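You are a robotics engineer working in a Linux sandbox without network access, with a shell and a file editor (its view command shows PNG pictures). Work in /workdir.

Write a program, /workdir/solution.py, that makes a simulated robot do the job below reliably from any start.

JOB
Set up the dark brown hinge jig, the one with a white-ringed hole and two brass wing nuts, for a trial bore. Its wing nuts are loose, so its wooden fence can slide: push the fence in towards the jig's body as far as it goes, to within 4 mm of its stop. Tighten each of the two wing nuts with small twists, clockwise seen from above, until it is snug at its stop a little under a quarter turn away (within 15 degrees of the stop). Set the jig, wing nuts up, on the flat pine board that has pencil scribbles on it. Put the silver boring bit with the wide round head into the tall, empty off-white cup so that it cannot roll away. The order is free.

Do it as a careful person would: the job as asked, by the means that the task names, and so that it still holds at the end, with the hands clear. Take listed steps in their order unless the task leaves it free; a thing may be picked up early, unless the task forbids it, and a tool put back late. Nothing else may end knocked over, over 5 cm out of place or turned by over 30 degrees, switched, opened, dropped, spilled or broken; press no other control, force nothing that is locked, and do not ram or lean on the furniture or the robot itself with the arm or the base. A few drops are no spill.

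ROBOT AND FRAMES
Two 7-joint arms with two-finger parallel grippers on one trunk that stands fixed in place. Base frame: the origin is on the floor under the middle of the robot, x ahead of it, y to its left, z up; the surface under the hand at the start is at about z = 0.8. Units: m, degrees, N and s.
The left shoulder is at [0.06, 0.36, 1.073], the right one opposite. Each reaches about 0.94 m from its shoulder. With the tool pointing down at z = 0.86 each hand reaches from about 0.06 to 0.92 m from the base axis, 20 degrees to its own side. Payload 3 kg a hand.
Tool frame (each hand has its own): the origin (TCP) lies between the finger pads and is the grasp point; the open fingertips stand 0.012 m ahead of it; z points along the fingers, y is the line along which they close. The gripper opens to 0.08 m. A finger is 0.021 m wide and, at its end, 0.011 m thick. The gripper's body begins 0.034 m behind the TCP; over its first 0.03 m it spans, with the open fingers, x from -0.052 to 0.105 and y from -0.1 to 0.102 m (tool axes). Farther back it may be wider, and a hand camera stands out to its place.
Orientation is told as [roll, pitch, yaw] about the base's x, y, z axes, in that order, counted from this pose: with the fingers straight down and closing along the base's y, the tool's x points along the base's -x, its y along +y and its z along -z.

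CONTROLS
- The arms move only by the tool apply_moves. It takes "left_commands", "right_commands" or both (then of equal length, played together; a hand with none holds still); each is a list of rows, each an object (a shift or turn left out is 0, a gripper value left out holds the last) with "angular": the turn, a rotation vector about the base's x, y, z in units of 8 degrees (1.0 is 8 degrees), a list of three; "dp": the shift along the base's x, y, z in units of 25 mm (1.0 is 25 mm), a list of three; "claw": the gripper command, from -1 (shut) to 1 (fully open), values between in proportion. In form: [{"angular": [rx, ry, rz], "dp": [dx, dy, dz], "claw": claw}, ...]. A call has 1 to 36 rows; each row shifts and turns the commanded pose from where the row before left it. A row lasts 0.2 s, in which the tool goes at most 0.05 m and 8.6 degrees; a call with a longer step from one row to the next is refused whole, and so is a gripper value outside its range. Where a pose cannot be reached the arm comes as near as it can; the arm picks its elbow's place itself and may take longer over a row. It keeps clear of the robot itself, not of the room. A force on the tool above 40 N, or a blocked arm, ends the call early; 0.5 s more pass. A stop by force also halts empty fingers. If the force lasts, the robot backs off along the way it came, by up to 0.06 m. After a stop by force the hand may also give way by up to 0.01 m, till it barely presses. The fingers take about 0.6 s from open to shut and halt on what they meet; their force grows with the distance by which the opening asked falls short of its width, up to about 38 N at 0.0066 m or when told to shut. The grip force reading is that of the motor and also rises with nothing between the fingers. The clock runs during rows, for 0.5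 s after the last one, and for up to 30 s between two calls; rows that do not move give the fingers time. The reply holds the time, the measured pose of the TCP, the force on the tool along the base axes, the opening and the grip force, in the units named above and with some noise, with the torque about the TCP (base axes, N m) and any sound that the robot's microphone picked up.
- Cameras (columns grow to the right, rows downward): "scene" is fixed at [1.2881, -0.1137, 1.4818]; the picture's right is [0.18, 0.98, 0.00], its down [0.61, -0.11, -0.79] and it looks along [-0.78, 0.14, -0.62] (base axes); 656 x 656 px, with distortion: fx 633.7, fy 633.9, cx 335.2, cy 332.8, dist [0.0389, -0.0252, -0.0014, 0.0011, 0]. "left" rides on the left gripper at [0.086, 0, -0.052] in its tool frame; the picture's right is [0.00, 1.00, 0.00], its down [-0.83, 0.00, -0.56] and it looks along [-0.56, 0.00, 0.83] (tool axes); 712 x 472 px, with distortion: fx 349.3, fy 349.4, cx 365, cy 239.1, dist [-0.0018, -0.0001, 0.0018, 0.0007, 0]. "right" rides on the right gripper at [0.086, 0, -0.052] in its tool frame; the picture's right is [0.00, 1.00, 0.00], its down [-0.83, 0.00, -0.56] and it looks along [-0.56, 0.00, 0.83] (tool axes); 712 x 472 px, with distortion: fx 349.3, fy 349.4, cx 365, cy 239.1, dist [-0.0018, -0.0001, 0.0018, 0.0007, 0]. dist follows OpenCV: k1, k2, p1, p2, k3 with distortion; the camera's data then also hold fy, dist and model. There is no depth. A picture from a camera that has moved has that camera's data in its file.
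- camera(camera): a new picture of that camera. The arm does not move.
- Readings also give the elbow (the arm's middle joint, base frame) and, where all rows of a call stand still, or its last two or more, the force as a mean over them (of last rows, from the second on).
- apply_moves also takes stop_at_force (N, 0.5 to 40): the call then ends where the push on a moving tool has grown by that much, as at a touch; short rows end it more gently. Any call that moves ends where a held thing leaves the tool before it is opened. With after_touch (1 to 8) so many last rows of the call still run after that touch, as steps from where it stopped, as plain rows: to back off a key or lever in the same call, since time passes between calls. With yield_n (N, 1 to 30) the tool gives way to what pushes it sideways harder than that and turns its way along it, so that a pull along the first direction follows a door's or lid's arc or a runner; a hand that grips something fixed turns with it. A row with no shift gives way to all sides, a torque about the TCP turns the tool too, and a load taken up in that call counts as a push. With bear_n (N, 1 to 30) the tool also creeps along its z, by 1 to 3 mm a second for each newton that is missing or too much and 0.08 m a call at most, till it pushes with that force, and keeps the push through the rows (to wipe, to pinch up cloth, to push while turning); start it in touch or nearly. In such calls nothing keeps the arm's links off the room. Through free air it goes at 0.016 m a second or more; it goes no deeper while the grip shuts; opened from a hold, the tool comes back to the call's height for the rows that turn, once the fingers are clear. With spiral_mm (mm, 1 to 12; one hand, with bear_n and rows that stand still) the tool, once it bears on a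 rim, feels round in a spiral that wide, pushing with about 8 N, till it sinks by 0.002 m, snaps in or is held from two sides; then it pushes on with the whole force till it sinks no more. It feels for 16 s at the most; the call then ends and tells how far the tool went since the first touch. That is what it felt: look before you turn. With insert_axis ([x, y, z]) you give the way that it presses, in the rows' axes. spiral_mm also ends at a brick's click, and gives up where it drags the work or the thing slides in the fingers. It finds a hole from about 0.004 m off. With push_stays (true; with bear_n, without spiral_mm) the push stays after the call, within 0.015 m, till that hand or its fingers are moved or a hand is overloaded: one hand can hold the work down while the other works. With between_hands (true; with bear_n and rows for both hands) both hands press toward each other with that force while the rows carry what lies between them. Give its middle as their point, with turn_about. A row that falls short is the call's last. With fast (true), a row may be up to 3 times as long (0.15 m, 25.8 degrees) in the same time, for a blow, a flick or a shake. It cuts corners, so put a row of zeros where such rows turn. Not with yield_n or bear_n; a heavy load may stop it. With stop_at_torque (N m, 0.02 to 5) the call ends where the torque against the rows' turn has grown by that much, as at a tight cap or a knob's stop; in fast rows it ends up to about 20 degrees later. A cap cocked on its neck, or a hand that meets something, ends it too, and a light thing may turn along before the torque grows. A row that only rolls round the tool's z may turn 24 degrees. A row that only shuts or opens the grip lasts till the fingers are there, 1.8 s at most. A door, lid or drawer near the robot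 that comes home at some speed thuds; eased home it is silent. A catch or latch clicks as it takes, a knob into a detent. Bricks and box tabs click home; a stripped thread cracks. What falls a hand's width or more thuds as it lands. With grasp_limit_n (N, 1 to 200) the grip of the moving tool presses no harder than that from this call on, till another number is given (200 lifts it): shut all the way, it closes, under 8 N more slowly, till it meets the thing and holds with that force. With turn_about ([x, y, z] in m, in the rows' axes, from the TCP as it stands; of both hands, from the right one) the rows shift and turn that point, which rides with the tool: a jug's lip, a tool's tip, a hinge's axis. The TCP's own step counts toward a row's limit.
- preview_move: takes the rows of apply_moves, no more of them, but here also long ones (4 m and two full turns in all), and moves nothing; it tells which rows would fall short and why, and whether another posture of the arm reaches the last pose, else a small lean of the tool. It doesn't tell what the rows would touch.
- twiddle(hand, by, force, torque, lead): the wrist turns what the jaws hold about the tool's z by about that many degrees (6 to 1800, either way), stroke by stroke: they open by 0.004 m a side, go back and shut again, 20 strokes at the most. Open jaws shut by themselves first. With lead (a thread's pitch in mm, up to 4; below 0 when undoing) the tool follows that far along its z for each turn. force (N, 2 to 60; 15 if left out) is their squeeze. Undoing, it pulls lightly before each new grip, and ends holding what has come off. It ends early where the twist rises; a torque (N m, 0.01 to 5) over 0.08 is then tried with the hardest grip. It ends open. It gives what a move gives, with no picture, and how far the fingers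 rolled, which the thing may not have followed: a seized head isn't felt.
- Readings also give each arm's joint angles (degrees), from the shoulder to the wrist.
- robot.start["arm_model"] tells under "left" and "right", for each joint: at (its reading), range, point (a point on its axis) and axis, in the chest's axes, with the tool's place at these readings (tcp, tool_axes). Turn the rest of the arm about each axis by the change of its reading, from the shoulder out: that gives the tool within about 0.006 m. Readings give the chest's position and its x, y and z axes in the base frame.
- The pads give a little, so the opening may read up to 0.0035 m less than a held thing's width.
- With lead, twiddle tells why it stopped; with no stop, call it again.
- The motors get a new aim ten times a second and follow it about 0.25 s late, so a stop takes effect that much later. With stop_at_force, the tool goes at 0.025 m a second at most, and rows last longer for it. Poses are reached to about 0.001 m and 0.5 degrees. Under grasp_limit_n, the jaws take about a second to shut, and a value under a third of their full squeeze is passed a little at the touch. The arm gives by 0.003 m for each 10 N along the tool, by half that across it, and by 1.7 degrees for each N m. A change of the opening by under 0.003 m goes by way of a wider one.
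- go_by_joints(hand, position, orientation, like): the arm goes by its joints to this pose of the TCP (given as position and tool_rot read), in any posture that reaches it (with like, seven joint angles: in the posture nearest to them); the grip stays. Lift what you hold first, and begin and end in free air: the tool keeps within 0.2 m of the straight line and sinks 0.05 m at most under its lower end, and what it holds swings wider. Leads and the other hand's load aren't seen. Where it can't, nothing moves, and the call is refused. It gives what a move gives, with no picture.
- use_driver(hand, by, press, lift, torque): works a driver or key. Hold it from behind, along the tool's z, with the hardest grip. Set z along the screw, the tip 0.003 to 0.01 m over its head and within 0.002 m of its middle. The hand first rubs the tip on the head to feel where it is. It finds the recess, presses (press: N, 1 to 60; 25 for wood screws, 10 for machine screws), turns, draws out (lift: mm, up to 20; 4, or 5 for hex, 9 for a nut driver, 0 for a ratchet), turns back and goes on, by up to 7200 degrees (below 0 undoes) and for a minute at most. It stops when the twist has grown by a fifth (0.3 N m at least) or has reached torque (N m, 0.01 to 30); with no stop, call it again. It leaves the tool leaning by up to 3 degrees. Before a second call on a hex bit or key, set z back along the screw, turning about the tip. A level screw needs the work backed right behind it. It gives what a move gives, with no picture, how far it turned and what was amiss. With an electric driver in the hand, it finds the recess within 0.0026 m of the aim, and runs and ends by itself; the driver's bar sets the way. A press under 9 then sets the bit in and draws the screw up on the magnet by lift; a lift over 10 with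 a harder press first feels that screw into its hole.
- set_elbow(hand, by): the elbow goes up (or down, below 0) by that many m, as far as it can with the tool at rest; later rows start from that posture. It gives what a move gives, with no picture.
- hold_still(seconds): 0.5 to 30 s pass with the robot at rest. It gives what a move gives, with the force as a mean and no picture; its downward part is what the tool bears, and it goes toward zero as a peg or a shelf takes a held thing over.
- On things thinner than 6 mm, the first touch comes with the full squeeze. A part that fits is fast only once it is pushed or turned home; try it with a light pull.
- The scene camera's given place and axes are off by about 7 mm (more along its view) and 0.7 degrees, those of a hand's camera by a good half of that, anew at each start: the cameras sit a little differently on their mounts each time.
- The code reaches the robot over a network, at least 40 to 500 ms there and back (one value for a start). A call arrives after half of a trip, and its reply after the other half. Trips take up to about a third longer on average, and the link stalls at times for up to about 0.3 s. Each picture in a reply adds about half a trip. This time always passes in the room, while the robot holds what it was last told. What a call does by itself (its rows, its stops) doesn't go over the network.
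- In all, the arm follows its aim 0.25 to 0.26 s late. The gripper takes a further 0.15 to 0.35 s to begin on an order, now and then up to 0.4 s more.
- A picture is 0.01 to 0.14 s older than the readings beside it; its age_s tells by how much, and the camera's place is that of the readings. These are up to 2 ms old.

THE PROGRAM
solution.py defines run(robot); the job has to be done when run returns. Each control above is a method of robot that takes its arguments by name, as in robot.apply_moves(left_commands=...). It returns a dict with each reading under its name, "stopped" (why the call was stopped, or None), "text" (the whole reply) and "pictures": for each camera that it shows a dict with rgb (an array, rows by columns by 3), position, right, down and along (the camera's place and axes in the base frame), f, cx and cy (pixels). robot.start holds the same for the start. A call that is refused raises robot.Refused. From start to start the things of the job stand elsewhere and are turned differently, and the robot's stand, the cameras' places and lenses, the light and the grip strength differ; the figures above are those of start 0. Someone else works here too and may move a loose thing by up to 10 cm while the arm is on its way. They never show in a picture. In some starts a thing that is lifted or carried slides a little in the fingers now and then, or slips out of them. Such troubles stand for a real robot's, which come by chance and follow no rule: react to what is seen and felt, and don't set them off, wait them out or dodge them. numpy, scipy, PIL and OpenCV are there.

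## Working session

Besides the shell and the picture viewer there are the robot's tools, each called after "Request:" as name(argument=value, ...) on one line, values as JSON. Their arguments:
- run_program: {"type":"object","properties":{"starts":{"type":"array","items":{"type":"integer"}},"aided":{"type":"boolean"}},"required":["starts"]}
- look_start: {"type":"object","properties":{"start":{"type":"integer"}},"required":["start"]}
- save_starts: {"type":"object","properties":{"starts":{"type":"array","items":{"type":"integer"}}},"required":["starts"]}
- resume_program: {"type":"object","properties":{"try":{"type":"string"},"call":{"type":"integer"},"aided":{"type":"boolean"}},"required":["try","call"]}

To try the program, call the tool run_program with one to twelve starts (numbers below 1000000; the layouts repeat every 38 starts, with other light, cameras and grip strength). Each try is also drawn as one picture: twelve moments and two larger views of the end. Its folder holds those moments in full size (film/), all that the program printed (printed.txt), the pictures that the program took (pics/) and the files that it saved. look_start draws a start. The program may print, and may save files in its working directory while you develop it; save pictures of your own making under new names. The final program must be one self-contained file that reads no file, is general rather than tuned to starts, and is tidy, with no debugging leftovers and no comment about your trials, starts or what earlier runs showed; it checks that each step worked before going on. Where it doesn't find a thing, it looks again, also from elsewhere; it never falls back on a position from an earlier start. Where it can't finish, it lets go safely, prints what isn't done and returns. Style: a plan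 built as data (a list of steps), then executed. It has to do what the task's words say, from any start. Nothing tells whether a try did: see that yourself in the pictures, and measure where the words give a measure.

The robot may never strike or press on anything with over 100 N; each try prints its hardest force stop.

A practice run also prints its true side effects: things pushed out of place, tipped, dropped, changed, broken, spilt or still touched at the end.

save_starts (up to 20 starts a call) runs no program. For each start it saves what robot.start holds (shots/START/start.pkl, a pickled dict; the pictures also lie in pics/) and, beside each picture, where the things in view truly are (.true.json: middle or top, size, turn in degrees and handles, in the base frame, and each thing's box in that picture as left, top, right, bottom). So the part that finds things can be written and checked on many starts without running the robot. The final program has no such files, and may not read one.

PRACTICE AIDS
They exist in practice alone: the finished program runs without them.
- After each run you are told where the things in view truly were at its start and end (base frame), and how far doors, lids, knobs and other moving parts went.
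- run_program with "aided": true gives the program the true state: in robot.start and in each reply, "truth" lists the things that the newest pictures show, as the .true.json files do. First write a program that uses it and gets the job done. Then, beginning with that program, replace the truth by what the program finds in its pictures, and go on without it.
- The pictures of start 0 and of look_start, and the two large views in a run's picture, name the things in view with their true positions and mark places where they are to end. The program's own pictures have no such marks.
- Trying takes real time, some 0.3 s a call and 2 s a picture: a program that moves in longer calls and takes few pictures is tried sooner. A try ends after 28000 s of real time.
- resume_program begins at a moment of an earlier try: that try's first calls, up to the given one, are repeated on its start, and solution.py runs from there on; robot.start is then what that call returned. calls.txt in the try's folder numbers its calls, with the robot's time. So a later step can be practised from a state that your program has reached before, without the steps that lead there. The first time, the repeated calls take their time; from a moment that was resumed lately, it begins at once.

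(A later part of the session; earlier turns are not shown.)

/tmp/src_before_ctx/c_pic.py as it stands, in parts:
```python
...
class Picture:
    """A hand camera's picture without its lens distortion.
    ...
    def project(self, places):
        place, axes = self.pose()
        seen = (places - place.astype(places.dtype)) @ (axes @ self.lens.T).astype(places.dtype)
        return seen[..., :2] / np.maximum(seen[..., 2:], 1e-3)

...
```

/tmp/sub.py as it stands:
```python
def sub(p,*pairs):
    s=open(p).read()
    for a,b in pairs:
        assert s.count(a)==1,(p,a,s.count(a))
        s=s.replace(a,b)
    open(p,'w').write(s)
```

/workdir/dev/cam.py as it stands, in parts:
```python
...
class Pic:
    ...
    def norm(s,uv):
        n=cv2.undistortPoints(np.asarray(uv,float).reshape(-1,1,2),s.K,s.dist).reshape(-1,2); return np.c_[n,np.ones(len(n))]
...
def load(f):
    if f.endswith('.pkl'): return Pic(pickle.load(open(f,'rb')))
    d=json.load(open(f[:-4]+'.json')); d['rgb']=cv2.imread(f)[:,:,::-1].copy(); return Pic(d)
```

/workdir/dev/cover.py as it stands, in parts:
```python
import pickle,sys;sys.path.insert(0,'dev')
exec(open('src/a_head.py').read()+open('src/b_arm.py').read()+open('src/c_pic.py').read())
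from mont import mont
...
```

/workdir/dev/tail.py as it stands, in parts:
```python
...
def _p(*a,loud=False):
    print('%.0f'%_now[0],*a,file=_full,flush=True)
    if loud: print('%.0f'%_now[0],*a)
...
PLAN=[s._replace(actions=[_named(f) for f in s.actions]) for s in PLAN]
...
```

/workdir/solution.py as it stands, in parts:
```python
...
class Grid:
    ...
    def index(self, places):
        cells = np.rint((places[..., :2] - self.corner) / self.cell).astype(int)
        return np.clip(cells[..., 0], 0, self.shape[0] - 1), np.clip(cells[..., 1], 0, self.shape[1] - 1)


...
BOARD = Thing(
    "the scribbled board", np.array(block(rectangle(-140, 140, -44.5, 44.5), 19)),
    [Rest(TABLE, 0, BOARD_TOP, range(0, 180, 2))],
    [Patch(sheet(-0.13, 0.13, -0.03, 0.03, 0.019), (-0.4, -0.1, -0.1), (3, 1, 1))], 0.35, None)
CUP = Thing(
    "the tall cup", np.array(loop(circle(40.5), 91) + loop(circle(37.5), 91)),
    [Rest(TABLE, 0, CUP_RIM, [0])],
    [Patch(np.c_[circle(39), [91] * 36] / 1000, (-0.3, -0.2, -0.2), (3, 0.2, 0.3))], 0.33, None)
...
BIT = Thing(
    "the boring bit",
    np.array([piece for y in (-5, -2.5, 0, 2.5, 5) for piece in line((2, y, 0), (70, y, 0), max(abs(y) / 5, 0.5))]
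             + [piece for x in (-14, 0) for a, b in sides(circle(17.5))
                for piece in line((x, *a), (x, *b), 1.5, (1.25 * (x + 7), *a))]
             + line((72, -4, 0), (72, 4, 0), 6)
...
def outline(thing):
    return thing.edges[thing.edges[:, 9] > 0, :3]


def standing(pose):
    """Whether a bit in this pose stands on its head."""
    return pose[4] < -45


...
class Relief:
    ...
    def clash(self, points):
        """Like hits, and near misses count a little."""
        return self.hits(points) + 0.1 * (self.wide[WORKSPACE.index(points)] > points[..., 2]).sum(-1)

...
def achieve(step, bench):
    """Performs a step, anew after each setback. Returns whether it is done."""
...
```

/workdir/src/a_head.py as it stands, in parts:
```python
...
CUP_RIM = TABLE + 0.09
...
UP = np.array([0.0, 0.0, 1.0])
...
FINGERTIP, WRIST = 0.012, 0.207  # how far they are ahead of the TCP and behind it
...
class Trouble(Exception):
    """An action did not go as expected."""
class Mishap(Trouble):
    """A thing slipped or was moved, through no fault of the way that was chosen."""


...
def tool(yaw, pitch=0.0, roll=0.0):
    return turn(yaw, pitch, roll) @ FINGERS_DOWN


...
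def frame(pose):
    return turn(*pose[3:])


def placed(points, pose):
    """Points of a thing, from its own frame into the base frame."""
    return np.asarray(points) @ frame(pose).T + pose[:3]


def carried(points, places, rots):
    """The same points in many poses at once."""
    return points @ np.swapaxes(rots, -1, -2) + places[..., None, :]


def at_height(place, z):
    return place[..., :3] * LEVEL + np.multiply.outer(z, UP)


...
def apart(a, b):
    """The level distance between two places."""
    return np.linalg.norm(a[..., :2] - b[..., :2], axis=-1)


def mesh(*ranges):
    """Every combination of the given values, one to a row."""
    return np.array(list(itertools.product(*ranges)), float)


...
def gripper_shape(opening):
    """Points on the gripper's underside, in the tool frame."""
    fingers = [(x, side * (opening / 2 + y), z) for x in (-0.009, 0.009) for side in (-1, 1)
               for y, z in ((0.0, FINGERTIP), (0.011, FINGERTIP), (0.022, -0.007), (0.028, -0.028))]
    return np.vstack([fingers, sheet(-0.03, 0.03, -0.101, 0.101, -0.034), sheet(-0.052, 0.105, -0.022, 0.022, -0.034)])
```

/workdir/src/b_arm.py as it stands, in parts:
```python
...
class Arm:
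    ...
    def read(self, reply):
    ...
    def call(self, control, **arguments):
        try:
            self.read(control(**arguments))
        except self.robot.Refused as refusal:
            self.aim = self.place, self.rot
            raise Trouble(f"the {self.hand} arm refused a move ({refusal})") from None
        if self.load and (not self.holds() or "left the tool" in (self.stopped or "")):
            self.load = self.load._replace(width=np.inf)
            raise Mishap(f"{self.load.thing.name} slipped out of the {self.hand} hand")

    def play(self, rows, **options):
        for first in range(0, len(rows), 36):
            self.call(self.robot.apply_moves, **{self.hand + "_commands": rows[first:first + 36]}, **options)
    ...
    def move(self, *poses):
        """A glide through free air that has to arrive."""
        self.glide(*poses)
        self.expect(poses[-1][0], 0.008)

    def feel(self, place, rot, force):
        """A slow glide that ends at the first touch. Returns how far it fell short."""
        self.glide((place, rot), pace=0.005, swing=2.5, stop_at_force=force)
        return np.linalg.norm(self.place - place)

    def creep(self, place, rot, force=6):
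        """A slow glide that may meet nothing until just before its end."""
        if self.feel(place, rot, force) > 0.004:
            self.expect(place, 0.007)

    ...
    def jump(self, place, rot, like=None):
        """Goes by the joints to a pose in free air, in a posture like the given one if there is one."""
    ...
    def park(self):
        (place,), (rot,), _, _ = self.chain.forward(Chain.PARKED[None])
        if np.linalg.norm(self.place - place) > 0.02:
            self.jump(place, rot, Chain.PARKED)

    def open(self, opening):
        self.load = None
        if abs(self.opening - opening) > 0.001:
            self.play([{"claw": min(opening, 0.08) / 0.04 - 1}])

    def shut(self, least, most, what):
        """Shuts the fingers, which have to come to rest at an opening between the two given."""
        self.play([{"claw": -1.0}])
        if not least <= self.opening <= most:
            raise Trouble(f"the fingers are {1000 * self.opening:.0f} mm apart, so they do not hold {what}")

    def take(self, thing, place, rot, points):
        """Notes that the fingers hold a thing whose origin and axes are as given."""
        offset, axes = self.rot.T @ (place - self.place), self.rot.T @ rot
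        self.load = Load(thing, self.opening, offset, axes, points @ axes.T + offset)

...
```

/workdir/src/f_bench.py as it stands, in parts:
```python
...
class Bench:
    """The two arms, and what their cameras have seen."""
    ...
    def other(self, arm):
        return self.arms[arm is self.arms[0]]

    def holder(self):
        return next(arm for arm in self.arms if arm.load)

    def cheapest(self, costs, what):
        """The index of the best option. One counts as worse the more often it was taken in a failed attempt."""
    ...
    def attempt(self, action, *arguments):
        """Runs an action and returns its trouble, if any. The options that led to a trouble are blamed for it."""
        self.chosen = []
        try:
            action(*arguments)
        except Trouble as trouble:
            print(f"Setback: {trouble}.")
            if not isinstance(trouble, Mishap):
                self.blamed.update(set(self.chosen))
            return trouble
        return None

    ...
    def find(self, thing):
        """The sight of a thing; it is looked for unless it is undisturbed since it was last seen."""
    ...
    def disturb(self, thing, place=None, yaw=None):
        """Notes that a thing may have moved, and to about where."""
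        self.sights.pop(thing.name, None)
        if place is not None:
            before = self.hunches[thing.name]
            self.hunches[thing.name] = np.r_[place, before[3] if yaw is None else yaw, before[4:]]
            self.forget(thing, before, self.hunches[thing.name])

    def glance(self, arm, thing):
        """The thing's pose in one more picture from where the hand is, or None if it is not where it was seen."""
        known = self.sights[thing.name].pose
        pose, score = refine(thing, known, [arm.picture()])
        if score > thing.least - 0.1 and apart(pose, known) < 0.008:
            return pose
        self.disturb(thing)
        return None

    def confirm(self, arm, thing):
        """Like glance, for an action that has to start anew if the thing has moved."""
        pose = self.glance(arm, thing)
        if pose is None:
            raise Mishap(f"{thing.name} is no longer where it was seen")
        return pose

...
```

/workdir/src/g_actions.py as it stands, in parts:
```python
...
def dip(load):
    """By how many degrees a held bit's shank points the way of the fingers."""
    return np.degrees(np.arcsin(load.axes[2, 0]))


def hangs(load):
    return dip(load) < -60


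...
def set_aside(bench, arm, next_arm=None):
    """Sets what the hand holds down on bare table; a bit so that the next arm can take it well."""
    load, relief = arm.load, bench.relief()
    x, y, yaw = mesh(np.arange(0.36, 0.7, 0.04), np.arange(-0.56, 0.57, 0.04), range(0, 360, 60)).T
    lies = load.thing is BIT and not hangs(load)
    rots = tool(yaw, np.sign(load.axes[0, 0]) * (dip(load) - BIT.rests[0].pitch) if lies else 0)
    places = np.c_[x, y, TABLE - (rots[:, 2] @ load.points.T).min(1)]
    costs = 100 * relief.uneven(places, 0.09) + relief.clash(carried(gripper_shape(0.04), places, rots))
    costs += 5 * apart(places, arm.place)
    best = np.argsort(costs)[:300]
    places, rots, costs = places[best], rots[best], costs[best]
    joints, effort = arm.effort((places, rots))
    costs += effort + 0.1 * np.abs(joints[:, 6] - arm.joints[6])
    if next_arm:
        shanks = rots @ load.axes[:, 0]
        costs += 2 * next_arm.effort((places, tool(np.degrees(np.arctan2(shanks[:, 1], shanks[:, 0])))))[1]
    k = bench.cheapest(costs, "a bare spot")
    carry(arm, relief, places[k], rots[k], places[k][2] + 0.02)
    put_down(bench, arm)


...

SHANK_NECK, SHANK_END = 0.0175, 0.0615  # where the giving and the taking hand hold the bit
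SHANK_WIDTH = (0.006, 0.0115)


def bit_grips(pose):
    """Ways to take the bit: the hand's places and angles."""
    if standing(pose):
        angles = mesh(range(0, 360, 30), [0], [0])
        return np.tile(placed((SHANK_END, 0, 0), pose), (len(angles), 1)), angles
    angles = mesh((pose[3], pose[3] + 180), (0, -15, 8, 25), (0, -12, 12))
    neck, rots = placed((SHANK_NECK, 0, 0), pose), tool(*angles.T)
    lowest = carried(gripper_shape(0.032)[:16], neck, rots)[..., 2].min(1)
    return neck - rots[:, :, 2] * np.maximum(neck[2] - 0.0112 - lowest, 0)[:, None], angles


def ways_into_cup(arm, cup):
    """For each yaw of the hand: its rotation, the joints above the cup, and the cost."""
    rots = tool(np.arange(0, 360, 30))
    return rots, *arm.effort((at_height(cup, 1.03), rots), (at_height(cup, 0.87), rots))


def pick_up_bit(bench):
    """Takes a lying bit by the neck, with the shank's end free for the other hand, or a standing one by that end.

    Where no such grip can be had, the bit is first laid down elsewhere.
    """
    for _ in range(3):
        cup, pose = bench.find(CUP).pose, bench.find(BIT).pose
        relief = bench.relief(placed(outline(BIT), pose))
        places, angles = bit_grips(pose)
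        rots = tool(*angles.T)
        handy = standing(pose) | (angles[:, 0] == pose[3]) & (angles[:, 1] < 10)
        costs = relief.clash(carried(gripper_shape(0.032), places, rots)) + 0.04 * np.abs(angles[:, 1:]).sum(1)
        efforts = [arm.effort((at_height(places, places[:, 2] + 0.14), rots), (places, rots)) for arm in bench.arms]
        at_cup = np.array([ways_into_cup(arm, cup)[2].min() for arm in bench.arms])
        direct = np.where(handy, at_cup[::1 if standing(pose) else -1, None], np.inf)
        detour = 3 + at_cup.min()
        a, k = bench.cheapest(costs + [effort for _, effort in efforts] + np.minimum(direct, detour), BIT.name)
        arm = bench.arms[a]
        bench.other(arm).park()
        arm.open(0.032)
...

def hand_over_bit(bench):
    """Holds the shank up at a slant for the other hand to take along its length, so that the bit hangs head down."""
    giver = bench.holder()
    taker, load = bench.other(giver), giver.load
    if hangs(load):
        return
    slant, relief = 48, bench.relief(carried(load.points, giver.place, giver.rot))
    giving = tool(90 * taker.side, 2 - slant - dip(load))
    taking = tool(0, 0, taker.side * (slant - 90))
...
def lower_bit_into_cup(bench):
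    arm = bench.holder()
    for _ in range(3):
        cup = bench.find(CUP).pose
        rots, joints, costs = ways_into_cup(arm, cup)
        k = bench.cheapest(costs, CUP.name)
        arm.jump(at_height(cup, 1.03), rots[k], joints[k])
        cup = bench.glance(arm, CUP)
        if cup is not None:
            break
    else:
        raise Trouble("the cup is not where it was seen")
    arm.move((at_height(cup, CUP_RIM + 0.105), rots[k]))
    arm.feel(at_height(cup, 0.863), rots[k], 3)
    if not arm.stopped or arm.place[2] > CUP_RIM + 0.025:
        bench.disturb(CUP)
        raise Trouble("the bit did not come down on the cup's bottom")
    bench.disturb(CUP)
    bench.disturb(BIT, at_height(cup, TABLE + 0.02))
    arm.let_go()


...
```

```bash
cd /workdir; cat > /tmp/e4.py <<'EOF'
import sys; sys.path.insert(0,'/tmp')
from sub import sub
sub('src/f_bench.py',
('''            if not isinstance(trouble, Mishap):
                self.blamed.update(set(self.chosen))
''','''            self.blamed.update(dict.fromkeys(self.chosen, 0.5 if isinstance(trouble, Mishap) else 1))
'''),
('''        if score > thing.least - 0.1 and apart(pose, known) < 0.008:
''','''        if score > thing.least - 0.1 and apart(pose, known) < (0.018 if thing is BIT else 0.008):
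'''))
sub('src/a_head.py',('"""A thing slipped or was moved, through no fault of the way that was chosen."""','"""A thing slipped or was moved, which may be no fault of the way that was chosen."""'))
sub('src/b_arm.py',
('''            raise Mishap(f"{self.load.thing.name} slipped out of the {self.hand} hand")
''','''            raise Mishap(f"{self.load.thing.name} slipped out of the {self.hand} hand")
        if "left the tool" in (self.stopped or ""):
            raise Mishap("the other hand lost what it held")
'''))
sub('src/g_actions.py',
('''    lies = load.thing is BIT and not hangs(load)
    rots = tool(yaw, np.sign(load.axes[0, 0]) * (dip(load) - BIT.rests[0].pitch) if lies else 0)
''','''    rots = tool(yaw)
    if load.thing is BIT and not hangs(load):
        hinge = np.cross(load.axes[:, 0], UP)
        tip = (BIT.rests[0].pitch - dip(load)) * hinge / np.linalg.norm(hinge)
        rots = rots @ Rotation.from_rotvec(tip, degrees=True).as_matrix()
'''))
s=open('src/g_actions.py').read()
a=s.index('SHANK_NECK, SHANK_END ='); b=s.index('def hand_over_bit')
s=s[:a]+'''SHANK_NECK, SHANK_END = 0.0175, 0.0615  # where the giving and the taking hand hold the bit
SHANK_WIDTH, HEAD_WIDTH = (0.006, 0.0115), (0.008, 0.017)
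BIT_OPENING = 0.026


def bit_grips(pose):
    """Ways to take the bit: the hand's places and angles, and which of them pinch the top of the head, not the shank."""
    if standing(pose):
        angles = mesh(range(0, 360, 30), [0], [0])
        return np.tile(placed((SHANK_END, 0, 0), pose), (len(angles), 1)), angles, np.zeros(len(angles), bool)
    along, across = mesh((0, 180), (0, -15, 8, 25), (0, -12, 12)), mesh((90, 270), (0, -20, 20), [0])
    angles, by_head = np.vstack([along, across]) + (pose[3], 0, 0), np.arange(len(along) + len(across)) >= len(along)
    rots = tool(*angles.T)
    spots = placed(np.where(by_head[:, None], (-0.007, 0, 0), (SHANK_NECK, 0, 0)), pose)
    lowest = carried(gripper_shape(BIT_OPENING)[:16], np.zeros(3), rots)[..., 2].min(1)
    backs = np.where(by_head, FINGERTIP + 0.0065, np.maximum(-0.0112 - lowest, 0))
    return spots - rots[:, :, 2] * backs[:, None], angles, by_head


def over_cup(cup, z, rots):
    """The hand's place at the level z with the bit's shank over the middle of the cup."""
    return at_height(cup[:3] - 0.03 * rots[..., 2], z)


def ways_into_cup(arm, cup):
    """For each yaw and lean of the hand: its rotation, the joints above the cup, and the cost."""
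    yaws, leans = mesh(range(0, 360, 30), (0, -8, 8, -15, 15)).T
    rots = tool(yaws, leans)
    joints, effort = arm.effort((over_cup(cup, 1.03, rots), rots), (over_cup(cup, 0.87, rots), rots))
    return rots, joints, effort + 0.05 * np.abs(leans)


def pick_up_bit(bench):
    """Takes a lying bit by the neck, with the shank's end free for the other hand, or a standing one by that end.

    Where no such grip can be had, the bit is first laid down elsewhere.
    """
    for _ in range(3):
        cup, pose = bench.find(CUP).pose, bench.find(BIT).pose
        at_cup = np.array([ways_into_cup(arm, cup)[2].min() for arm in bench.arms])
        if not np.isfinite(at_cup.min()):
            raise Trouble(f"no hand reaches into {CUP.name}")
        relief = bench.relief(placed(outline(BIT), pose))
        places, angles, by_head = bit_grips(pose)
        rots = tool(*angles.T)
        handy = standing(pose) | (angles[:, 0] == pose[3]) & (angles[:, 1] < 10)
        costs = 0.04 * np.abs(angles[:, 1:]).sum(1) + 0.5 * by_head
        costs += 2 * relief.clash(carried(gripper_shape(BIT_OPENING + 0.004), places + 0.003 * UP, rots))
        efforts = [arm.effort((places + 0.14 * UP, rots), (places, rots)) for arm in bench.arms]
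        direct = np.where(handy, at_cup[::1 if standing(pose) else -1, None], np.inf)
        detour = 2.5 + at_cup.min()
        a, k = bench.cheapest(costs + [effort for _, effort in efforts] + np.minimum(direct, detour), BIT.name)
        arm = bench.arms[a]
        bench.other(arm).park()
        arm.open(BIT_OPENING)
        arm.jump(places[k] + 0.14 * UP, rots[k], efforts[a][0][k])
        arm.move((places[k] + 0.09 * UP, rots[k]))
        if not standing(pose):
            bench.confirm(arm, BIT)
        bench.disturb(BIT)
        arm.creep(places[k] + 0.035 * UP, rots[k])
        arm.creep(places[k], rots[k])
        arm.shut(*HEAD_WIDTH if by_head[k] else SHANK_WIDTH, BIT.name)
        arm.take(BIT, pose[:3], frame(pose), outline(BIT))
        bench.disturb(BIT, pose[:3])
        if direct[a, k] < detour:
            return
        set_aside(bench, arm, bench.arms[at_cup.argmin() if standing(pose) else at_cup.argmax()])
    raise Trouble("the bit does not come to lie where it can be taken well")


'''+s[b:]
open('src/g_actions.py','w').write(s)
sub('src/g_actions.py',
("arm.jump(at_height(cup, 1.03), rots[k], joints[k])","arm.jump(over_cup(cup, 1.03, rots[k]), rots[k], joints[k])"),
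("arm.move((at_height(cup, CUP_RIM + 0.105), rots[k]))","arm.move((over_cup(cup, CUP_RIM + 0.105, rots[k]), rots[k]))"),
("arm.feel(at_height(cup, 0.863), rots[k], 3)","arm.feel(over_cup(cup, 0.863, rots[k]), rots[k], 3)"))
EOF
python3 /tmp/e4.py
cat src/[a-h]_*.py dev/tail.py > solution.py; cat >> solution.py <<'EOF'

def exp(bench):
    dice=np.random.default_rng(int(1000*abs(bench.arms[0].place[0])))
    def go(*fs):
        for f in fs:
            _p('ACTION',f.__name__); f(bench)
    for i in range(6):
        def one():
            go(pick_up_bit,hand_over_bit)
            arm=bench.holder()
            if i<2: set_aside(bench,arm)
            else:
                b=bench.find(BOARD).pose
                p=placed((dice.uniform(-.13,.13),dice.choice([-1,1])*dice.uniform(.04,.08),0),b)
                arm.jump(at_height(p,1.0),tool(0,0,arm.side*-30*dice.random()))
                bench.disturb(BIT,at_height(arm.place,.816)); arm.open(.04); _p('DROPPED')
        for _ in range(4):
            if bench.attempt(one) is None: break
            bench.attempt(free_hands,bench)
    achieve(PLAN[0],bench)
def _run(robot): exp(Bench(robot))
EOF
python3 -c "import solution"
```

```text
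(no output)
```

Request:
run_program(starts=[167,162,166], aided=true)

```text
start 167: the program crashed; ended at 165 s after 79 calls; force stops 0; side effects: cup bit is still touched; picture: runs/033_start167/film.png
truly, at the start (base frame, m): jig fence middle [0.875, 0.204, 0.813], slid to 0.02 (shut 0.0, open 0.02); jig right wing cam middle [0.845, 0.134, 0.833], turned to 80.0 degrees (shut 0.0, open 80.0); jig left wing cam middle [0.94, 0.164, 0.833], turned to 80.0 degrees (shut 0.0, open 80.0); hinge boring jig middle [0.898, 0.131, 0.812], turned -163.0 degrees; pencil-marked pine board middle [0.456, -0.005, 0.809], turned -168.0 degrees; hinge cup bit middle [0.292, -0.161, 0.818], turned 74.0 degrees; mixing cup middle [0.315, 0.399, 0.845], turned -147.0 degrees; left long clamp screw handle middle [0.651, -0.118, 0.852], turned to 0.0 degrees (shut -3888.0, open 216.0); left long clamp clutch tab middle [0.689, -0.083, 0.853], turned to -0.0 degrees (shut 0.0, open 9.0); left long clamp sliding jaw middle [0.704, -0.066, 0.853], slid to 0.8765 (shut 0.068, open 1.0); left long clamp swivel pad middle [0.758, -0.124, 0.852], slid to 0.0 (shut -0.027, open 0.002); steel nail middle [0.565, 0.31, 0.846], slid to 0.0 (shut -0.012, open 0.02); copper nail middle [0.565, 0.44, 0.846], slid to 0.0 (shut -0.012, open 0.02); pine block with nails middle [0.565, 0.37, 0.819], turned -90.0 degrees; corner block middle [0.834, -0.134, 0.838], turned -90.0 degrees; sander switch middle [0.705, 0.409, 0.857], slid to 0.0 (shut 0.0, open 0.016)
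truly, at the end (base frame, m): jig fence middle [0.875, 0.204, 0.813], slid to 0.02 (shut 0.0, open 0.02); jig right wing cam middle [0.845, 0.134, 0.833], turned to 80.0 degrees (shut 0.0, open 80.0); jig left wing cam middle [0.94, 0.164, 0.833], turned to 80.0 degrees (shut 0.0, open 80.0); hinge boring jig middle [0.898, 0.131, 0.812], turned -163.0 degrees; pencil-marked pine board middle [0.456, -0.005, 0.809], turned -168.0 degrees; hinge cup bit middle [0.398, -0.212, 1.0], turned -90.0 degrees; mixing cup middle [0.315, 0.399, 0.845], turned -147.0 degrees; left long clamp screw handle middle [0.651, -0.118, 0.852], turned to 0.0 degrees (shut -3888.0, open 216.0); left long clamp clutch tab middle [0.689, -0.083, 0.853], turned to -0.0 degrees (shut 0.0, open 9.0); left long clamp sliding jaw middle [0.704, -0.066, 0.853], slid to 0.8765 (shut 0.068, open 1.0); left long clamp swivel pad middle [0.758, -0.124, 0.852], slid to 0.0 (shut -0.027, open 0.002); pine scrap middle [0.56, 0.6, 0.809], turned -120.0 degrees; near cross clamp middle [0.799, -0.575, 0.837], turned -90.0 degrees
truly, parts that move: jig fence slides from 0 (shut) to 20 (open) mm: 20 at the start, 20 to 20 on the way, 20 at the end; jig right wing cam turns from 0 (shut) to 80 (open) degrees: 80 at the start, 80 to 80 on the way, 80 at the end; jig left wing cam turns from 0 (shut) to 80 (open) degrees: 80 at the start, 80 to 80 on the way, 80 at the end; left long clamp screw handle turns from -3888 (shut) to 216 (open) degrees: 0 at the start, 0 to 0 on the way, 0 at the end; left long clamp clutch tab turns from 0 (shut) to 9 (open) degrees: -0 at the start, -0 to -0 on the way, -0 at the end; left long clamp sliding jaw slides from 68 (shut) to 1000 (open) mm: 876.5 at the start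, 876.5 to 876.5 on the way, 876.5 at the end; left long clamp swivel pad slides from -27 (shut) to 2 (open) mm: 0 at the start, 0 to 0 on the way, 0 at the end; steel nail slides from -12 (shut) to 20 (open) mm: 0 at the start, 0 to 0 on the way, 0 at the end
ast
  cells = np.rint((places[..., :2] - self.corner) / self.cell).astype(int)
  r = _umath_linalg.det(a, signature=signature)
165 real 161 cpu 39
Traceback (most recent call last):
  File "solution.py", line 1533, in run
    try: _run(_Spy(robot))
         ~~~~^^^^^^^^^^^^^
  File "solution.py", line 1556, in _run
    def _run(robot): exp(Bench(robot))
                     ~~~^^^^^^^^^^^^^^
  File "solution.py", line 1553, in exp
    if bench.attempt(one) is None: break
       ~~~~~~~~~~~~~^^^^^
  File "solution.py", line 841, in attempt
    action(*arguments)
    ~~~~~~^^^^^^^^^^^^
  File "solution.py", line 1546, in one
    if i<2: set_aside(bench,arm)
            ~~~~~~~~~^^^^^^^^^^^
  File "solution.py", line 1028, in set_aside
    joints, effort = arm.effort((places, rots))
                     ~~~~~~~~~~^^^^^^^^^^^^^^^^
  File "solution.py", line 212, in effort
    joints, ok = self.chain.solve(*pose, joints) if postures or from_here else self.chain.postures(*pose)
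                                                                               ~~~~~~~~~~~~~~~~~~~^^^^^^^
  File "solution.py", line 160, in postures
    joints, ok = self.solve(places, rots, plain)
                 ~~~~~~~~~~^^^^^^^^^^^^^^^^^^^^^
  File "solution.py", line 143, in solve
    error = np.hstack([places - tcp, 0.3 * Rotation.from_matrix(rots @ rot.transpose(0, 2, 1)).as_rotvec()])
                                           ~~~~~~~~~~~~~~~~~~~~^^^^^^^^^^^^^^^^^^^^^^^^^^^^^^^
  File "scipy/spatial/transform/_rotation.pyx", line 1159, in scipy.spatial.transform._rotation.Rotation.from_matrix
numpy.linalg.LinAlgError: SVD did not converge

start 162: the program ran to its end; ended at 1365 s after 505 calls; force stops 0; side effects: none; picture: runs/033_start162/film.png
truly, at the start (base frame, m): jig fence middle [0.925, 0.184, 0.813], slid to 0.02 (shut 0.0, open 0.02); jig right wing cam middle [0.958, 0.252, 0.833], turned to 80.0 degrees (shut 0.0, open 80.0); jig left wing cam middle [0.862, 0.225, 0.833], turned to 80.0 degrees (shut 0.0, open 80.0); hinge boring jig middle [0.905, 0.257, 0.812], turned 16.0 degrees; pencil-marked pine board middle [0.394, 0.153, 0.809], turned -158.0 degrees; hinge cup bit middle [0.389, -0.039, 0.818], turned -177.0 degrees; mixing cup middle [0.444, 0.329, 0.845], turned 39.0 degrees; steel nail middle [0.565, 0.41, 0.846], slid to 0.0 (shut -0.012, open 0.02); left long clamp screw handle middle [0.651, -0.018, 0.852], turned to 0.0 degrees (shut -3888.0, open 216.0); pine block with nails middle [0.565, 0.47, 0.819], turned -90.0 degrees; copper nail middle [0.565, 0.54, 0.846], slid to 0.0 (shut -0.012, open 0.02); sander switch middle [0.705, 0.509, 0.857], slid to 0.0 (shut 0.0, open 0.016); left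 long clamp clutch tab middle [0.689, 0.017, 0.853], turned to -0.0 degrees (shut 0.0, open 9.0); left long clamp sliding jaw middle [0.704, 0.034, 0.853], slid to 0.8765 (shut 0.068, open 1.0); cordless palm sander middle [0.74, 0.517, 0.855], turned -90.0 degrees; left long clamp swivel pad middle [0.758, -0.024, 0.852], slid to 0.0 (shut -0.027, open 0.002)
truly, at the end (base frame, m): jig fence middle [0.925, 0.184, 0.813], slid to 0.02 (shut 0.0, open 0.02); jig right wing cam middle [0.958, 0.252, 0.833], turned to 80.0 degrees (shut 0.0, open 80.0); jig left wing cam middle [0.862, 0.225, 0.833], turned to 80.0 degrees (shut 0.0, open 80.0); hinge boring jig middle [0.905, 0.257, 0.812], turned 16.0 degrees; pencil-marked pine board middle [0.394, 0.153, 0.809], turned -158.0 degrees; hinge cup bit middle [0.444, 0.329, 0.844], turned -115.0 degrees; mixing cup middle [0.443, 0.328, 0.845], turned 39.0 degrees; steel nail middle [0.565, 0.41, 0.846], slid to 0.0 (shut -0.012, open 0.02); pine block with nails middle [0.565, 0.47, 0.819], turned -90.0 degrees; battery pack middle [0.525, -0.656, 0.826], turned -90.0 degrees; cordless palm sander middle [0.74, 0.517, 0.855], turned -90.0 degrees; brass screw middle [0.555, -0.84, 0.85], turned to 0.0 degrees (shut -1800.0, open 2520.0); left long clamp sliding jaw middle [0.704, 0.034, 0.853], slid to 0.8765 (shut 0.068, open 1.0); left long clamp clutch tab middle [0.689, 0.017, 0.853], turned to -0.0 degrees (shut 0.0, open 9.0); sander pad middle [0.74, 0.5, 0.808], turned to 0.0 degrees (shut 0.0, open 360.0); left long clamp screw handle middle [0.651, -0.018, 0.852], turned to 0.0 degrees (shut -3888.0, open 216.0)
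truly, parts that move: jig fence slides from 0 (shut) to 20 (open) mm: 20 at the start, 20 to 20 on the way, 20 at the end; jig right wing cam turns from 0 (shut) to 80 (open) degrees: 80 at the start, 80 to 80 on the way, 80 at the end; jig left wing cam turns from 0 (shut) to 80 (open) degrees: 80 at the start, 80 to 80 on the way, 80 at the end; steel nail slides from -12 (shut) to 20 (open) mm: 0 at the start, 0 to 0 on the way, 0 at the end; left long clamp screw handle turns from -3888 (shut) to 216 (open) degrees: 0 at the start, 0 to 0 on the way, 0 at the end; copper nail slides from -12 (shut) to 20 (open) mm: 0 at the start, 0 to 0 on the way, 0 at the end; sander switch slides from 0 (shut) to 16 (open) mm: 0 at the start, 0 to 0 on the way, 0 at the end; left long clamp clutch tab turns from 0 (shut) to 9 (open) degrees: -0 at the start, -0 to -0 on the way, -0 at the end
Setback: the boring bit slipped out of the left hand.
Setback: the left hand was stopped on its way.
Setback: no hand reaches a view of it.
Setback: no hand reaches a view of it.
Setback: no hand reaches a view of it.
Setback: the left arm refused a move (it found no way there; nothing moved).
Setback: no hand reaches a view of it.
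Setback: the fingers are 0 mm apart, so they do not hold the boring bit.
Setback: no hand reaches a view of it.
Setback: no hand reaches a view of it.
Setback: no hand reaches a view of it.
Setback: no hand reaches a view of it.
Setback: the fingers are 0 mm apart, so they do not hold the boring bit.
Setback: the fingers are 0 mm apart, so they do not hold the boring bit.
Setback: no hand reaches a view of it.
Setback: no hand reaches a view of it.
Setback: no hand reaches a view of it.
Setback: the right hand was stopped on its way.
1365 real 1351 cpu 484

start 166: the program ran to its end; ended at 1986 s after 835 calls; force stops 0; side effects: none; picture: runs/033_start166/film.png
truly, at the start (base frame, m): jig fence middle [0.875, 0.171, 0.813], slid to 0.02 (shut 0.0, open 0.02); jig right wing cam middle [0.812, 0.129, 0.833], turned to 80.0 degrees (shut 0.0, open 80.0); jig left wing cam middle [0.908, 0.103, 0.833], turned to 80.0 degrees (shut 0.0, open 80.0); hinge boring jig middle [0.855, 0.098, 0.812], turned 165.0 degrees; pencil-marked pine board middle [0.404, 0.03, 0.809], turned -82.0 degrees; hinge cup bit middle [0.466, -0.373, 0.818], turned 139.0 degrees; mixing cup middle [0.321, 0.299, 0.845], turned 176.0 degrees; steel nail middle [0.615, 0.21, 0.846], slid to 0.0 (shut -0.012, open 0.02); copper nail middle [0.615, 0.34, 0.846], slid to 0.0 (shut -0.012, open 0.02); pine block with nails middle [0.615, 0.27, 0.819], turned -90.0 degrees; left long clamp screw handle middle [0.701, -0.218, 0.852], turned to 0.0 degrees (shut -3888.0, open 216.0); left long clamp clutch tab middle [0.739, -0.183, 0.853], turned to -0.0 degrees (shut 0.0, open 9.0); left long clamp sliding jaw middle [0.753, -0.166, 0.853], slid to 0.8765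 (shut 0.068, open 1.0); sander switch middle [0.755, 0.309, 0.857], slid to 0.0 (shut 0.0, open 0.016); left long clamp swivel pad middle [0.808, -0.224, 0.852], slid to 0.0 (shut -0.027, open 0.002); pine scrap middle [0.61, 0.5, 0.809], turned -120.0 degrees
truly, at the end (base frame, m): jig fence middle [0.875, 0.171, 0.813], slid to 0.02 (shut 0.0, open 0.02); jig right wing cam middle [0.812, 0.129, 0.833], turned to 80.0 degrees (shut 0.0, open 80.0); jig left wing cam middle [0.908, 0.103, 0.833], turned to 80.0 degrees (shut 0.0, open 80.0); hinge boring jig middle [0.855, 0.098, 0.812], turned 165.0 degrees; pencil-marked pine board middle [0.404, 0.03, 0.809], turned -82.0 degrees; hinge cup bit middle [0.515, -0.242, 0.84], turned -152.0 degrees; mixing cup middle [0.319, 0.285, 0.845], turned 176.0 degrees; pine scrap middle [0.61, 0.5, 0.809], turned -120.0 degrees; copper nail middle [0.615, 0.34, 0.846], slid to 0.0 (shut -0.012, open 0.02); battery pack middle [0.574, -0.856, 0.826], turned -90.0 degrees
truly, parts that move: jig fence slides from 0 (shut) to 20 (open) mm: 20 at the start, 20 to 20 on the way, 20 at the end; jig right wing cam turns from 0 (shut) to 80 (open) degrees: 80 at the start, 80 to 80 on the way, 80 at the end; jig left wing cam turns from 0 (shut) to 80 (open) degrees: 80 at the start, 80 to 80 on the way, 80 at the end; steel nail slides from -12 (shut) to 20 (open) mm: 0 at the start, 0 to 0 on the way, 0 at the end; copper nail slides from -12 (shut) to 20 (open) mm: 0 at the start, 0 to 0 on the way, 0 at the end; left long clamp screw handle turns from -3888 (shut) to 216 (open) degrees: 0 at the start, 0 to 0 on the way, 0 at the end; left long clamp clutch tab turns from 0 (shut) to 9 (open) degrees: -0 at the start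, -0 to -0 on the way, -0 at the end; left long clamp sliding jaw slides from 68 (shut) to 1000 (open) mm: 876.5 at the start, 876.5 to 876.5 on the way, 876.5 at the end
Setback: the fingers are 0 mm apart, so they do not hold the boring bit.
Setback: the right hand was stopped on its way.
Setback: the right hand was stopped on its way.
Setback: the boring bit is nowhere to be seen.
Setback: the right hand was stopped on its way.
Setback: the right hand was stopped on its way.
Setback: the right hand was stopped on its way.
Setback: the fingers are 0 mm apart, so they do not hold the boring bit.
Setback: the right hand was stopped on its way.
Setback: the boring bit is nowhere to be seen.
Setback: the right hand fell short on its way.
Setback: the right hand was stopped on its way.
Setback: the right hand fell short on its way.
Setback: the right hand was stopped on its way.
Setback: the right hand was stopped on its way.
Setback: no hand reaches the boring bit.
Setback: no hand reaches the boring bit.
Setback: no hand reaches the boring bit.
Setback: no hand reaches the boring bit.
Setback: no hand reaches the boring bit.
Setback: no hand reaches the boring bit.
Setback: no hand reaches the boring bit.
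Setback: no hand reaches the boring bit.
Setback: no hand reaches the boring bit.
Setback: no hand reaches the boring bit.
Setback: no hand reaches the boring bit.
1985 real 1799 cpu 544
```

```bash
cd /workdir; for s in 162 166; do echo == $s; grep -v "^[0-9]*    #" runs/033_start$s/full.txt | grep -v "truth\|ACTION\|glance\|choose a \|tall cup\|scribbled" | sed 's/, 0.0\]/]/; s/the //g; s/  */ /g; s/boring //; s/, /,/g' | cut -c1-110 | head -48; done
```

```text
== 162
95 see bit 0.25 [0.416,-0.038,0.816,182.014,9.0] err [-0.2 -0.9 -0. ] -1.0
95 choose bit [1,0] of (2,30) 0.16 first 0.66
190 see bit 0.30 [0.478,-0.16,0.812,-17.775,-92.597] err [-18. -12.7 1.5] 127.2
190 choose bit [0,11] of (2,12) 0.19 first 0.20
225 TROUBLE bit slipped out of left hand
244 see bit 0.31 [0.479,-0.16,0.812,8.509,-105.374] err [-18.9 -10.1 1.7] 159.5
244 choose bit [0,10] of (2,12) 0.19 first 0.20
276 TROUBLE left hand was stopped on its way
296 see bit 0.33 [0.478,-0.16,0.812,-9.628,-92.832] err [-19.6 -10.3 2.5] 141.4
296 choose bit [0,0] of (2,12) 0.20 first 0.20
360 see bit 0.30 [0.36,-0.16,0.814,-1.811,-90.0] err [-19.7 -10.7 4. ] 149.2
360 choose bit [0,9] of (2,12) 0.19 first 0.20
394 TROUBLE no hand reaches a view of it
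432 see bit 0.36 [0.479,-0.161,0.814,4.81,-98.446] err [-11.8 -19.3 3.5] 125.8
432 choose bit [0,0] of (2,12) 0.20 first 0.20
468 TROUBLE no hand reaches a view of it
507 see bit 0.35 [0.369,-0.16,0.812,15.188,-92.542] err [-12. -18.9 2. ] 136.2
507 choose bit [0,8] of (2,12) 0.21 first 0.20
542 TROUBLE no hand reaches a view of it
579 see bit 0.29 [0.481,-0.158,0.814,22.008,-90.0] err [-11.2 -18. 4. ] 143.0
579 choose bit [0,1] of (2,12) 0.22 first 0.20
601 TROUBLE left arm refused a move (it found no way there; nothing moved)
601 choose bit [0,7] of (2,12) 0.24 first 0.20
614 TROUBLE no hand reaches a view of it
652 see bit 0.35 [0.36,-0.159,0.81,2.99,-101.612] err [-19. -10.6 -0.3] 154.0
652 choose bit [0,6] of (2,12) 0.24 first 0.20
688 TROUBLE fingers are 0 mm apart,so they do not hold bit
708 see bit 0.31 [0.362,-0.173,0.811,6.378,-93.137] err [ -4.1 -21.9 1.3] 105.4
708 choose bit [0,5] of (2,12) 0.26 first 0.20
744 TROUBLE no hand reaches a view of it
778 see bit 0.35 [0.362,-0.161,0.814,3.839,-90.0] err [ 6.8 -20.5 4. ] 73.8
778 choose bit [0,4] of (2,12) 0.27 first 0.20
812 TROUBLE no hand reaches a view of it
849 see bit 0.26 [0.36,-0.279,0.814,-3.89,-90.0] err [ 7.3 -20.5 4. ] 66.1
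849 choose bit [0,11] of (2,12) 0.21 first 0.61
885 TROUBLE no hand reaches a view of it
922 see bit 0.29 [0.48,-0.28,0.812,-13.071,-92.726] err [ 16.3 -14.4 2.2] 26.9
922 choose bit [1,10] of (2,12) 0.56 first 0.23
951 TROUBLE no hand reaches a view of it
982 see bit 0.34 [0.482,-0.163,0.812,-12.585,-101.625] err [ 16.8 -14.2 2.3] 27.4
982 choose bit [1,0] of (2,12) 0.57 first 0.20
1005 TROUBLE fingers are 0 mm apart,so they do not hold bit
1019 see bit 0.37 [0.484,-0.156,0.81,-4.731,-105.05] err [ 11.8 -19.2 0.1] 55.3
1019 choose bit [1,11] of (2,12) 0.58 first 0.20
1042 TROUBLE fingers are 0 mm apart,so they do not hold bit
1057 see bit 0.27 [0.484,-0.156,0.814,7.956,-90.0] err [ 11.3 -19. 4. ] 68.0
1057 choose bit [0,10] of (2,12) 0.19 first 0.20
1089 TROUBLE no hand reaches a view of it
== 166
120 see bit 0.25 [0.488,-0.391,0.816,138.711,9.0] err [ 1. -0.1 -0. ] -0.3
120 choose bit [1,0] of (2,30) 1.43 first inf
226 see bit 0.21 [0.45,-0.087,0.814,1.871,-90.0] err [-88.9 142.4 4. ] 153.9
247 see bit 0.34 [0.52,-0.239,0.814,5.014,-105.35] err [-19.4 -9.6 4.5] 157.0
351 see bit 0.26 [0.313,0.301,0.833,-15.692,-90.0] err [-225.9 529.9 23. ] 136.3
351 choose bit [1,5] of (2,12) 3.96 first inf
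385 TROUBLE fingers are 0 mm apart,so they do not hold bit
410 see bit 0.21 [0.305,0.293,0.814,-4.554,-90.0] err [-234.1 522.4 4. ] 147.4
410 choose bit [1,4] of (2,12) 14.55 first inf
442 TROUBLE right hand was stopped on its way
464 see bit 0.22 [0.307,0.304,0.814,-7.697,-90.0] err [-232.7 532.7 4. ] 144.3
464 choose bit [1,2] of (2,12) 14.19 first inf
499 TROUBLE right hand was stopped on its way
522 see bit 0.25 [0.413,0.154,0.814,-0.54,-90.0] err [-126.4 383.1 4. ] 151.5
543 see bit 0.20 [0.31,0.33,0.833,2.891,-90.0] err [-228.8 559.1 23. ] 154.9
714 see bit 0.25 [0.412,0.154,0.814,0.246,-90.0] err [-126.8 383.2 4. ] 152.2
734 see bit 0.19 [0.311,0.33,0.833,1.74,-90.0] err [-228.4 559.4 23. ] 153.7
756 see bit 
823 TROUBLE bit is nowhere to be seen
850 see bit 0.23 [0.309,0.302,0.837,8.442,-102.676] err [-230.5 531.1 27.4] 160.4
850 choose bit [1,5] of (2,12) 5.96 first inf
877 TROUBLE right hand was stopped on its way
898 see bit 0.21 [0.306,0.3,0.814,-9.496,-90.0] err [-233. 529.1 4. ] 142.5
898 choose bit [1,4] of (2,12) 10.84 first inf
930 TROUBLE right hand was stopped on its way
955 see bit 0.20 [0.337,0.296,0.833,-4.644,-90.0] err [-202.1 525.4 23. ] 147.4
955 choose bit [1,6] of (2,12) 7.98 first 15.66
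990 TROUBLE right hand was stopped on its way
1013 see bit 0.20 [0.316,0.297,0.841,-17.208,-102.743] err [-223.6 526.4 30.6] 134.8
1013 choose bit [1,6] of (2,12) 1.98 first inf
1050 TROUBLE fingers are 0 mm apart,so they do not hold bit
1072 see bit 0.21 [0.358,0.146,0.814,-1.767,-90.0] err [-180.9 374.7 4. ] 150.2
1094 see bit 
1186 see bit 0.22 [0.314,0.28,0.814,-4.263,-90.0] err [-225.3 509.5 4. ] 147.7
1186 choose bit [1,4] of (2,12) 7.06 first inf
1212 TROUBLE right hand was stopped on its way
1233 see bit 
1411 see bit 0.19 [0.424,0.093,0.835,189.985,9.0] err [-115.5 322.2 25. ] -18.0
1429 see bit 
1452 see bit 
1521 TROUBLE bit is nowhere to be seen
1550 see bit 0.23 [0.31,0.291,0.814,-1.015,-90.0] err [-229.4 520.4 4. ] 151.0
1550 choose bit [1,10] of (2,12) 19.44 first inf
1576 TROUBLE right hand fell short on its way
1599 see bit 0.26 [0.331,0.273,0.827,8.443,-119.354] err [-208.7 502. 17.4] 160.4
1599 choose bit [1,5] of (2,12) 2.15 first inf
1628 TROUBLE right hand was stopped on its way
1650 see bit 0.24 [0.304,0.286,0.817,3.296,-94.703] err [-235.7 514.7 7.5] 155.3
```

```bash
cd /workdir; cat > dev/sets.py <<'EOF'
import pickle,glob,json,numpy as np,cv2
exec(''.join(open(f).read() for f in sorted(glob.glob('/workdir/src/[a-h]_*.py'))))
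def sets(run,tag='the boring bit'):
    D=pickle.load(open(f'/workdir/runs/{run}/log.pkl','rb')); L=D['log']
    fs=sorted(glob.glob(f'/workdir/runs/{run}/pics/*.png'),key=lambda f:int(f.split('/')[-1].split('_')[0]))[3:]
    assert len(fs)==len(L),(len(fs),len(L))
    idx=[i for i,l in enumerate(L) if l.get('tag')==tag]; n=1 if tag.startswith('glance') else 3
    for j in range(0,len(idx)-n+1,n):
        ii=idx[j:j+n]
        def load(ii=ii): return [Picture(dict(L[i]['pic'],rgb=cv2.imread(fs[i])[...,::-1]),D['mounts'][L[i]['hand']],L[i]['opening']) for i in ii]
        yield load,[fs[i] for i in ii],L[ii[-1]]['pose'],L[ii[-1]]['truth']
EOF
cat > /tmp/q.py <<'EOF'
exec(open('dev/sets.py').read())
rows=[]
for run,ks in (('033_start162',(1,2,9,16)),('033_start166',(2,))):
  S=list(sets(run))
  for k in ks:
    load,fs,pose,T=S[k]; P=load(); row=[]
    for p,f in zip(P,fs):
        c=p.project(placed([(0.03,0,0)],pose))[0].astype(int); im=cv2.copyMakeBorder(cv2.imread(f),100,100,100,100,0)
        row.append(cv2.resize(im[c[1]+30:c[1]+170,c[0]+30:c[0]+170],None,fx=1.6,fy=1.6,interpolation=cv2.INTER_CUBIC))
    rows.append(np.vstack(row)); print(pose.round(3),T['hinge cup bit'])
cv2.imwrite('/tmp/a.png',np.hstack(rows))
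EOF
python3 /tmp/q.py
```

```text
[  0.478  -0.16    0.812 -17.775 -92.597   0.   ] {'name': 'hinge cup bit', 'centre': [0.474, -0.163, 0.84], 'size': [0.088, 0.035, 0.037], 'yaw': -145.0, 'tilt': 100, 'foot_top_z': [0.794, 0.887]}
[   0.479   -0.16     0.812    8.509 -105.374    0.   ] {'name': 'hinge cup bit', 'centre': [0.474, -0.163, 0.84], 'size': [0.088, 0.035, 0.037], 'yaw': -151.0, 'tilt': 100, 'foot_top_z': [0.794, 0.887]}
[  0.362  -0.173   0.811   6.378 -93.137   0.   ] {'name': 'hinge cup bit', 'centre': [0.362, -0.178, 0.84], 'size': [0.088, 0.035, 0.037], 'yaw': -99.0, 'tilt': 100, 'foot_top_z': [0.794, 0.887]}
[  0.599  -0.16    0.814  21.433 -90.      0.   ] {'name': 'hinge cup bit', 'centre': [0.603, -0.164, 0.84], 'size': [0.088, 0.035, 0.037], 'yaw': -55.0, 'tilt': 100, 'foot_top_z': [0.794, 0.887]}Traceback (most recent call last):
  File "/tmp/q.py", line 9, in <module>
    row.append(cv2.resize(im[c[1]+30:c[1]+170,c[0]+30:c[0]+170],None,fx=1.6,fy=1.6,interpolation=cv2.INTER_CUBIC))
               ~~~~~~~~~~^^^^^^^^^^^^^^^^^^^^^^^^^^^^^^^^^^^^^^^^^^^^^^^^^^^^^^^^^^^^^^^^^^^^^^^^^^^^^^^^^^^^^^^^
cv2.error: OpenCV(4.12.0) /io/opencv/modules/imgproc/src/resize.cpp:4208: error: (-215:Assertion failed) !ssize.empty() in function 'resize'
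```

View /tmp/a.png

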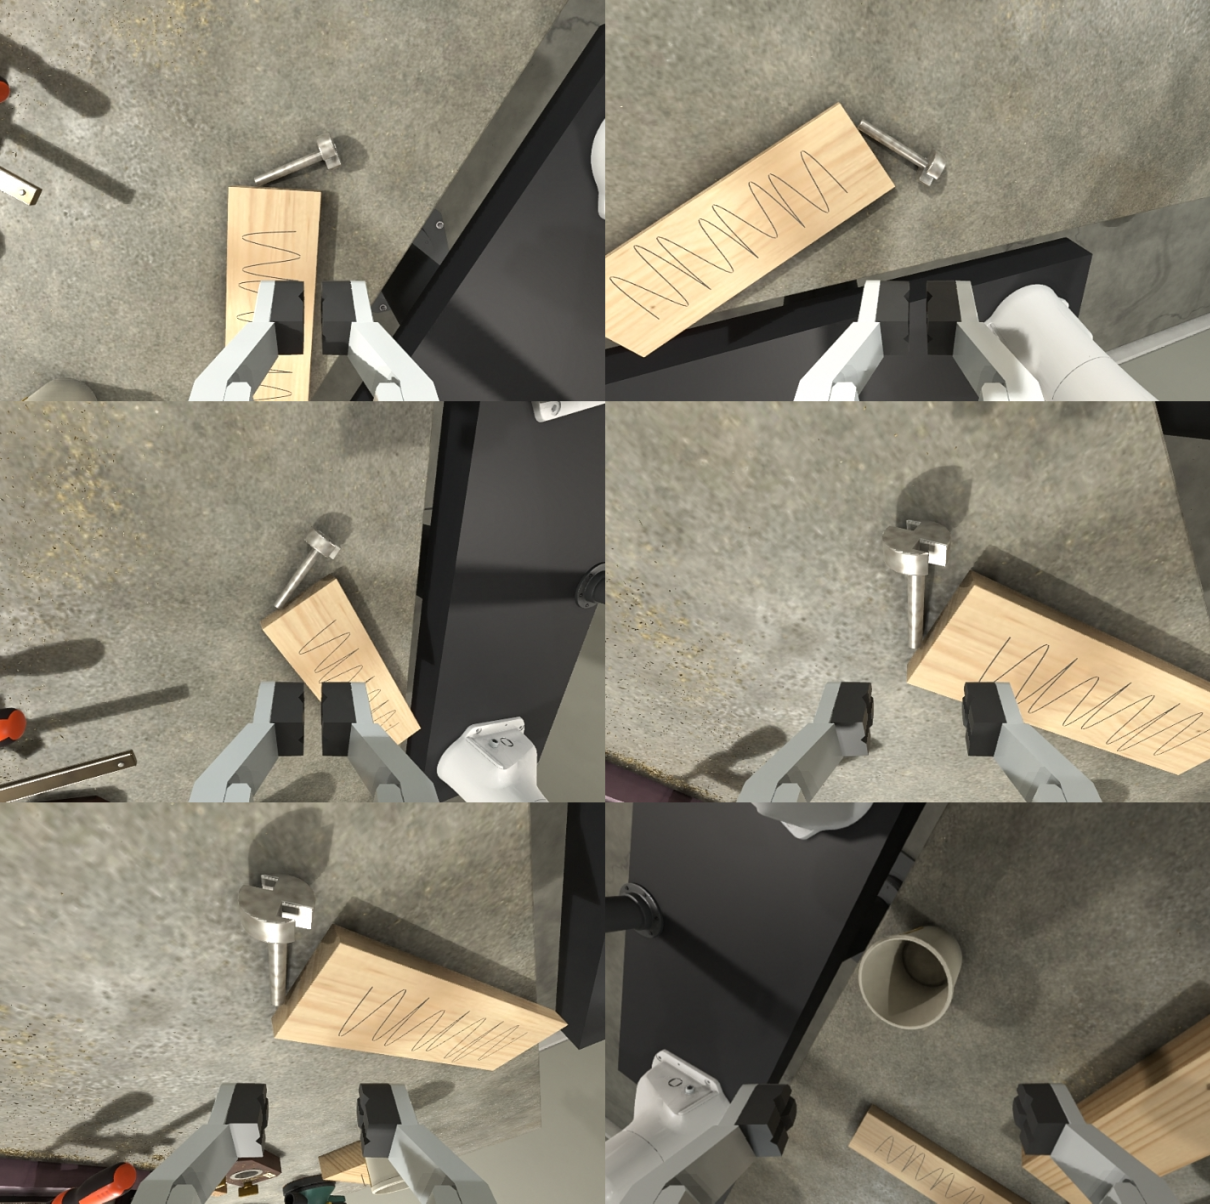

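```bash
cd /workdir; cat > /tmp/q.py <<'EOF'
exec(open('dev/sets.py').read())
rows=[]
for run,ks in (('033_start162',(1,2,9,16)),('033_start166',(1,2))):
  S=list(sets(run))
  for k in ks:
    load,fs,pose,T=S[k]; P=load(); row=[]; c0=np.array(T['hinge cup bit']['centre'])
    for p,f in zip(P,fs):
        c=p.project(c0[None])[0]; im=cv2.imread(f)
        row.append(cv2.warpAffine(im,np.array([[1.6,0,112-1.6*c[0]],[0,1.6,112-1.6*c[1]]]),(224,224),flags=cv2.INTER_CUBIC))
    rows.append(np.vstack(row))
cv2.imwrite('/tmp/a.png',np.hstack(rows))
EOF
python3 /tmp/q.py
```

```text
(no output)
```

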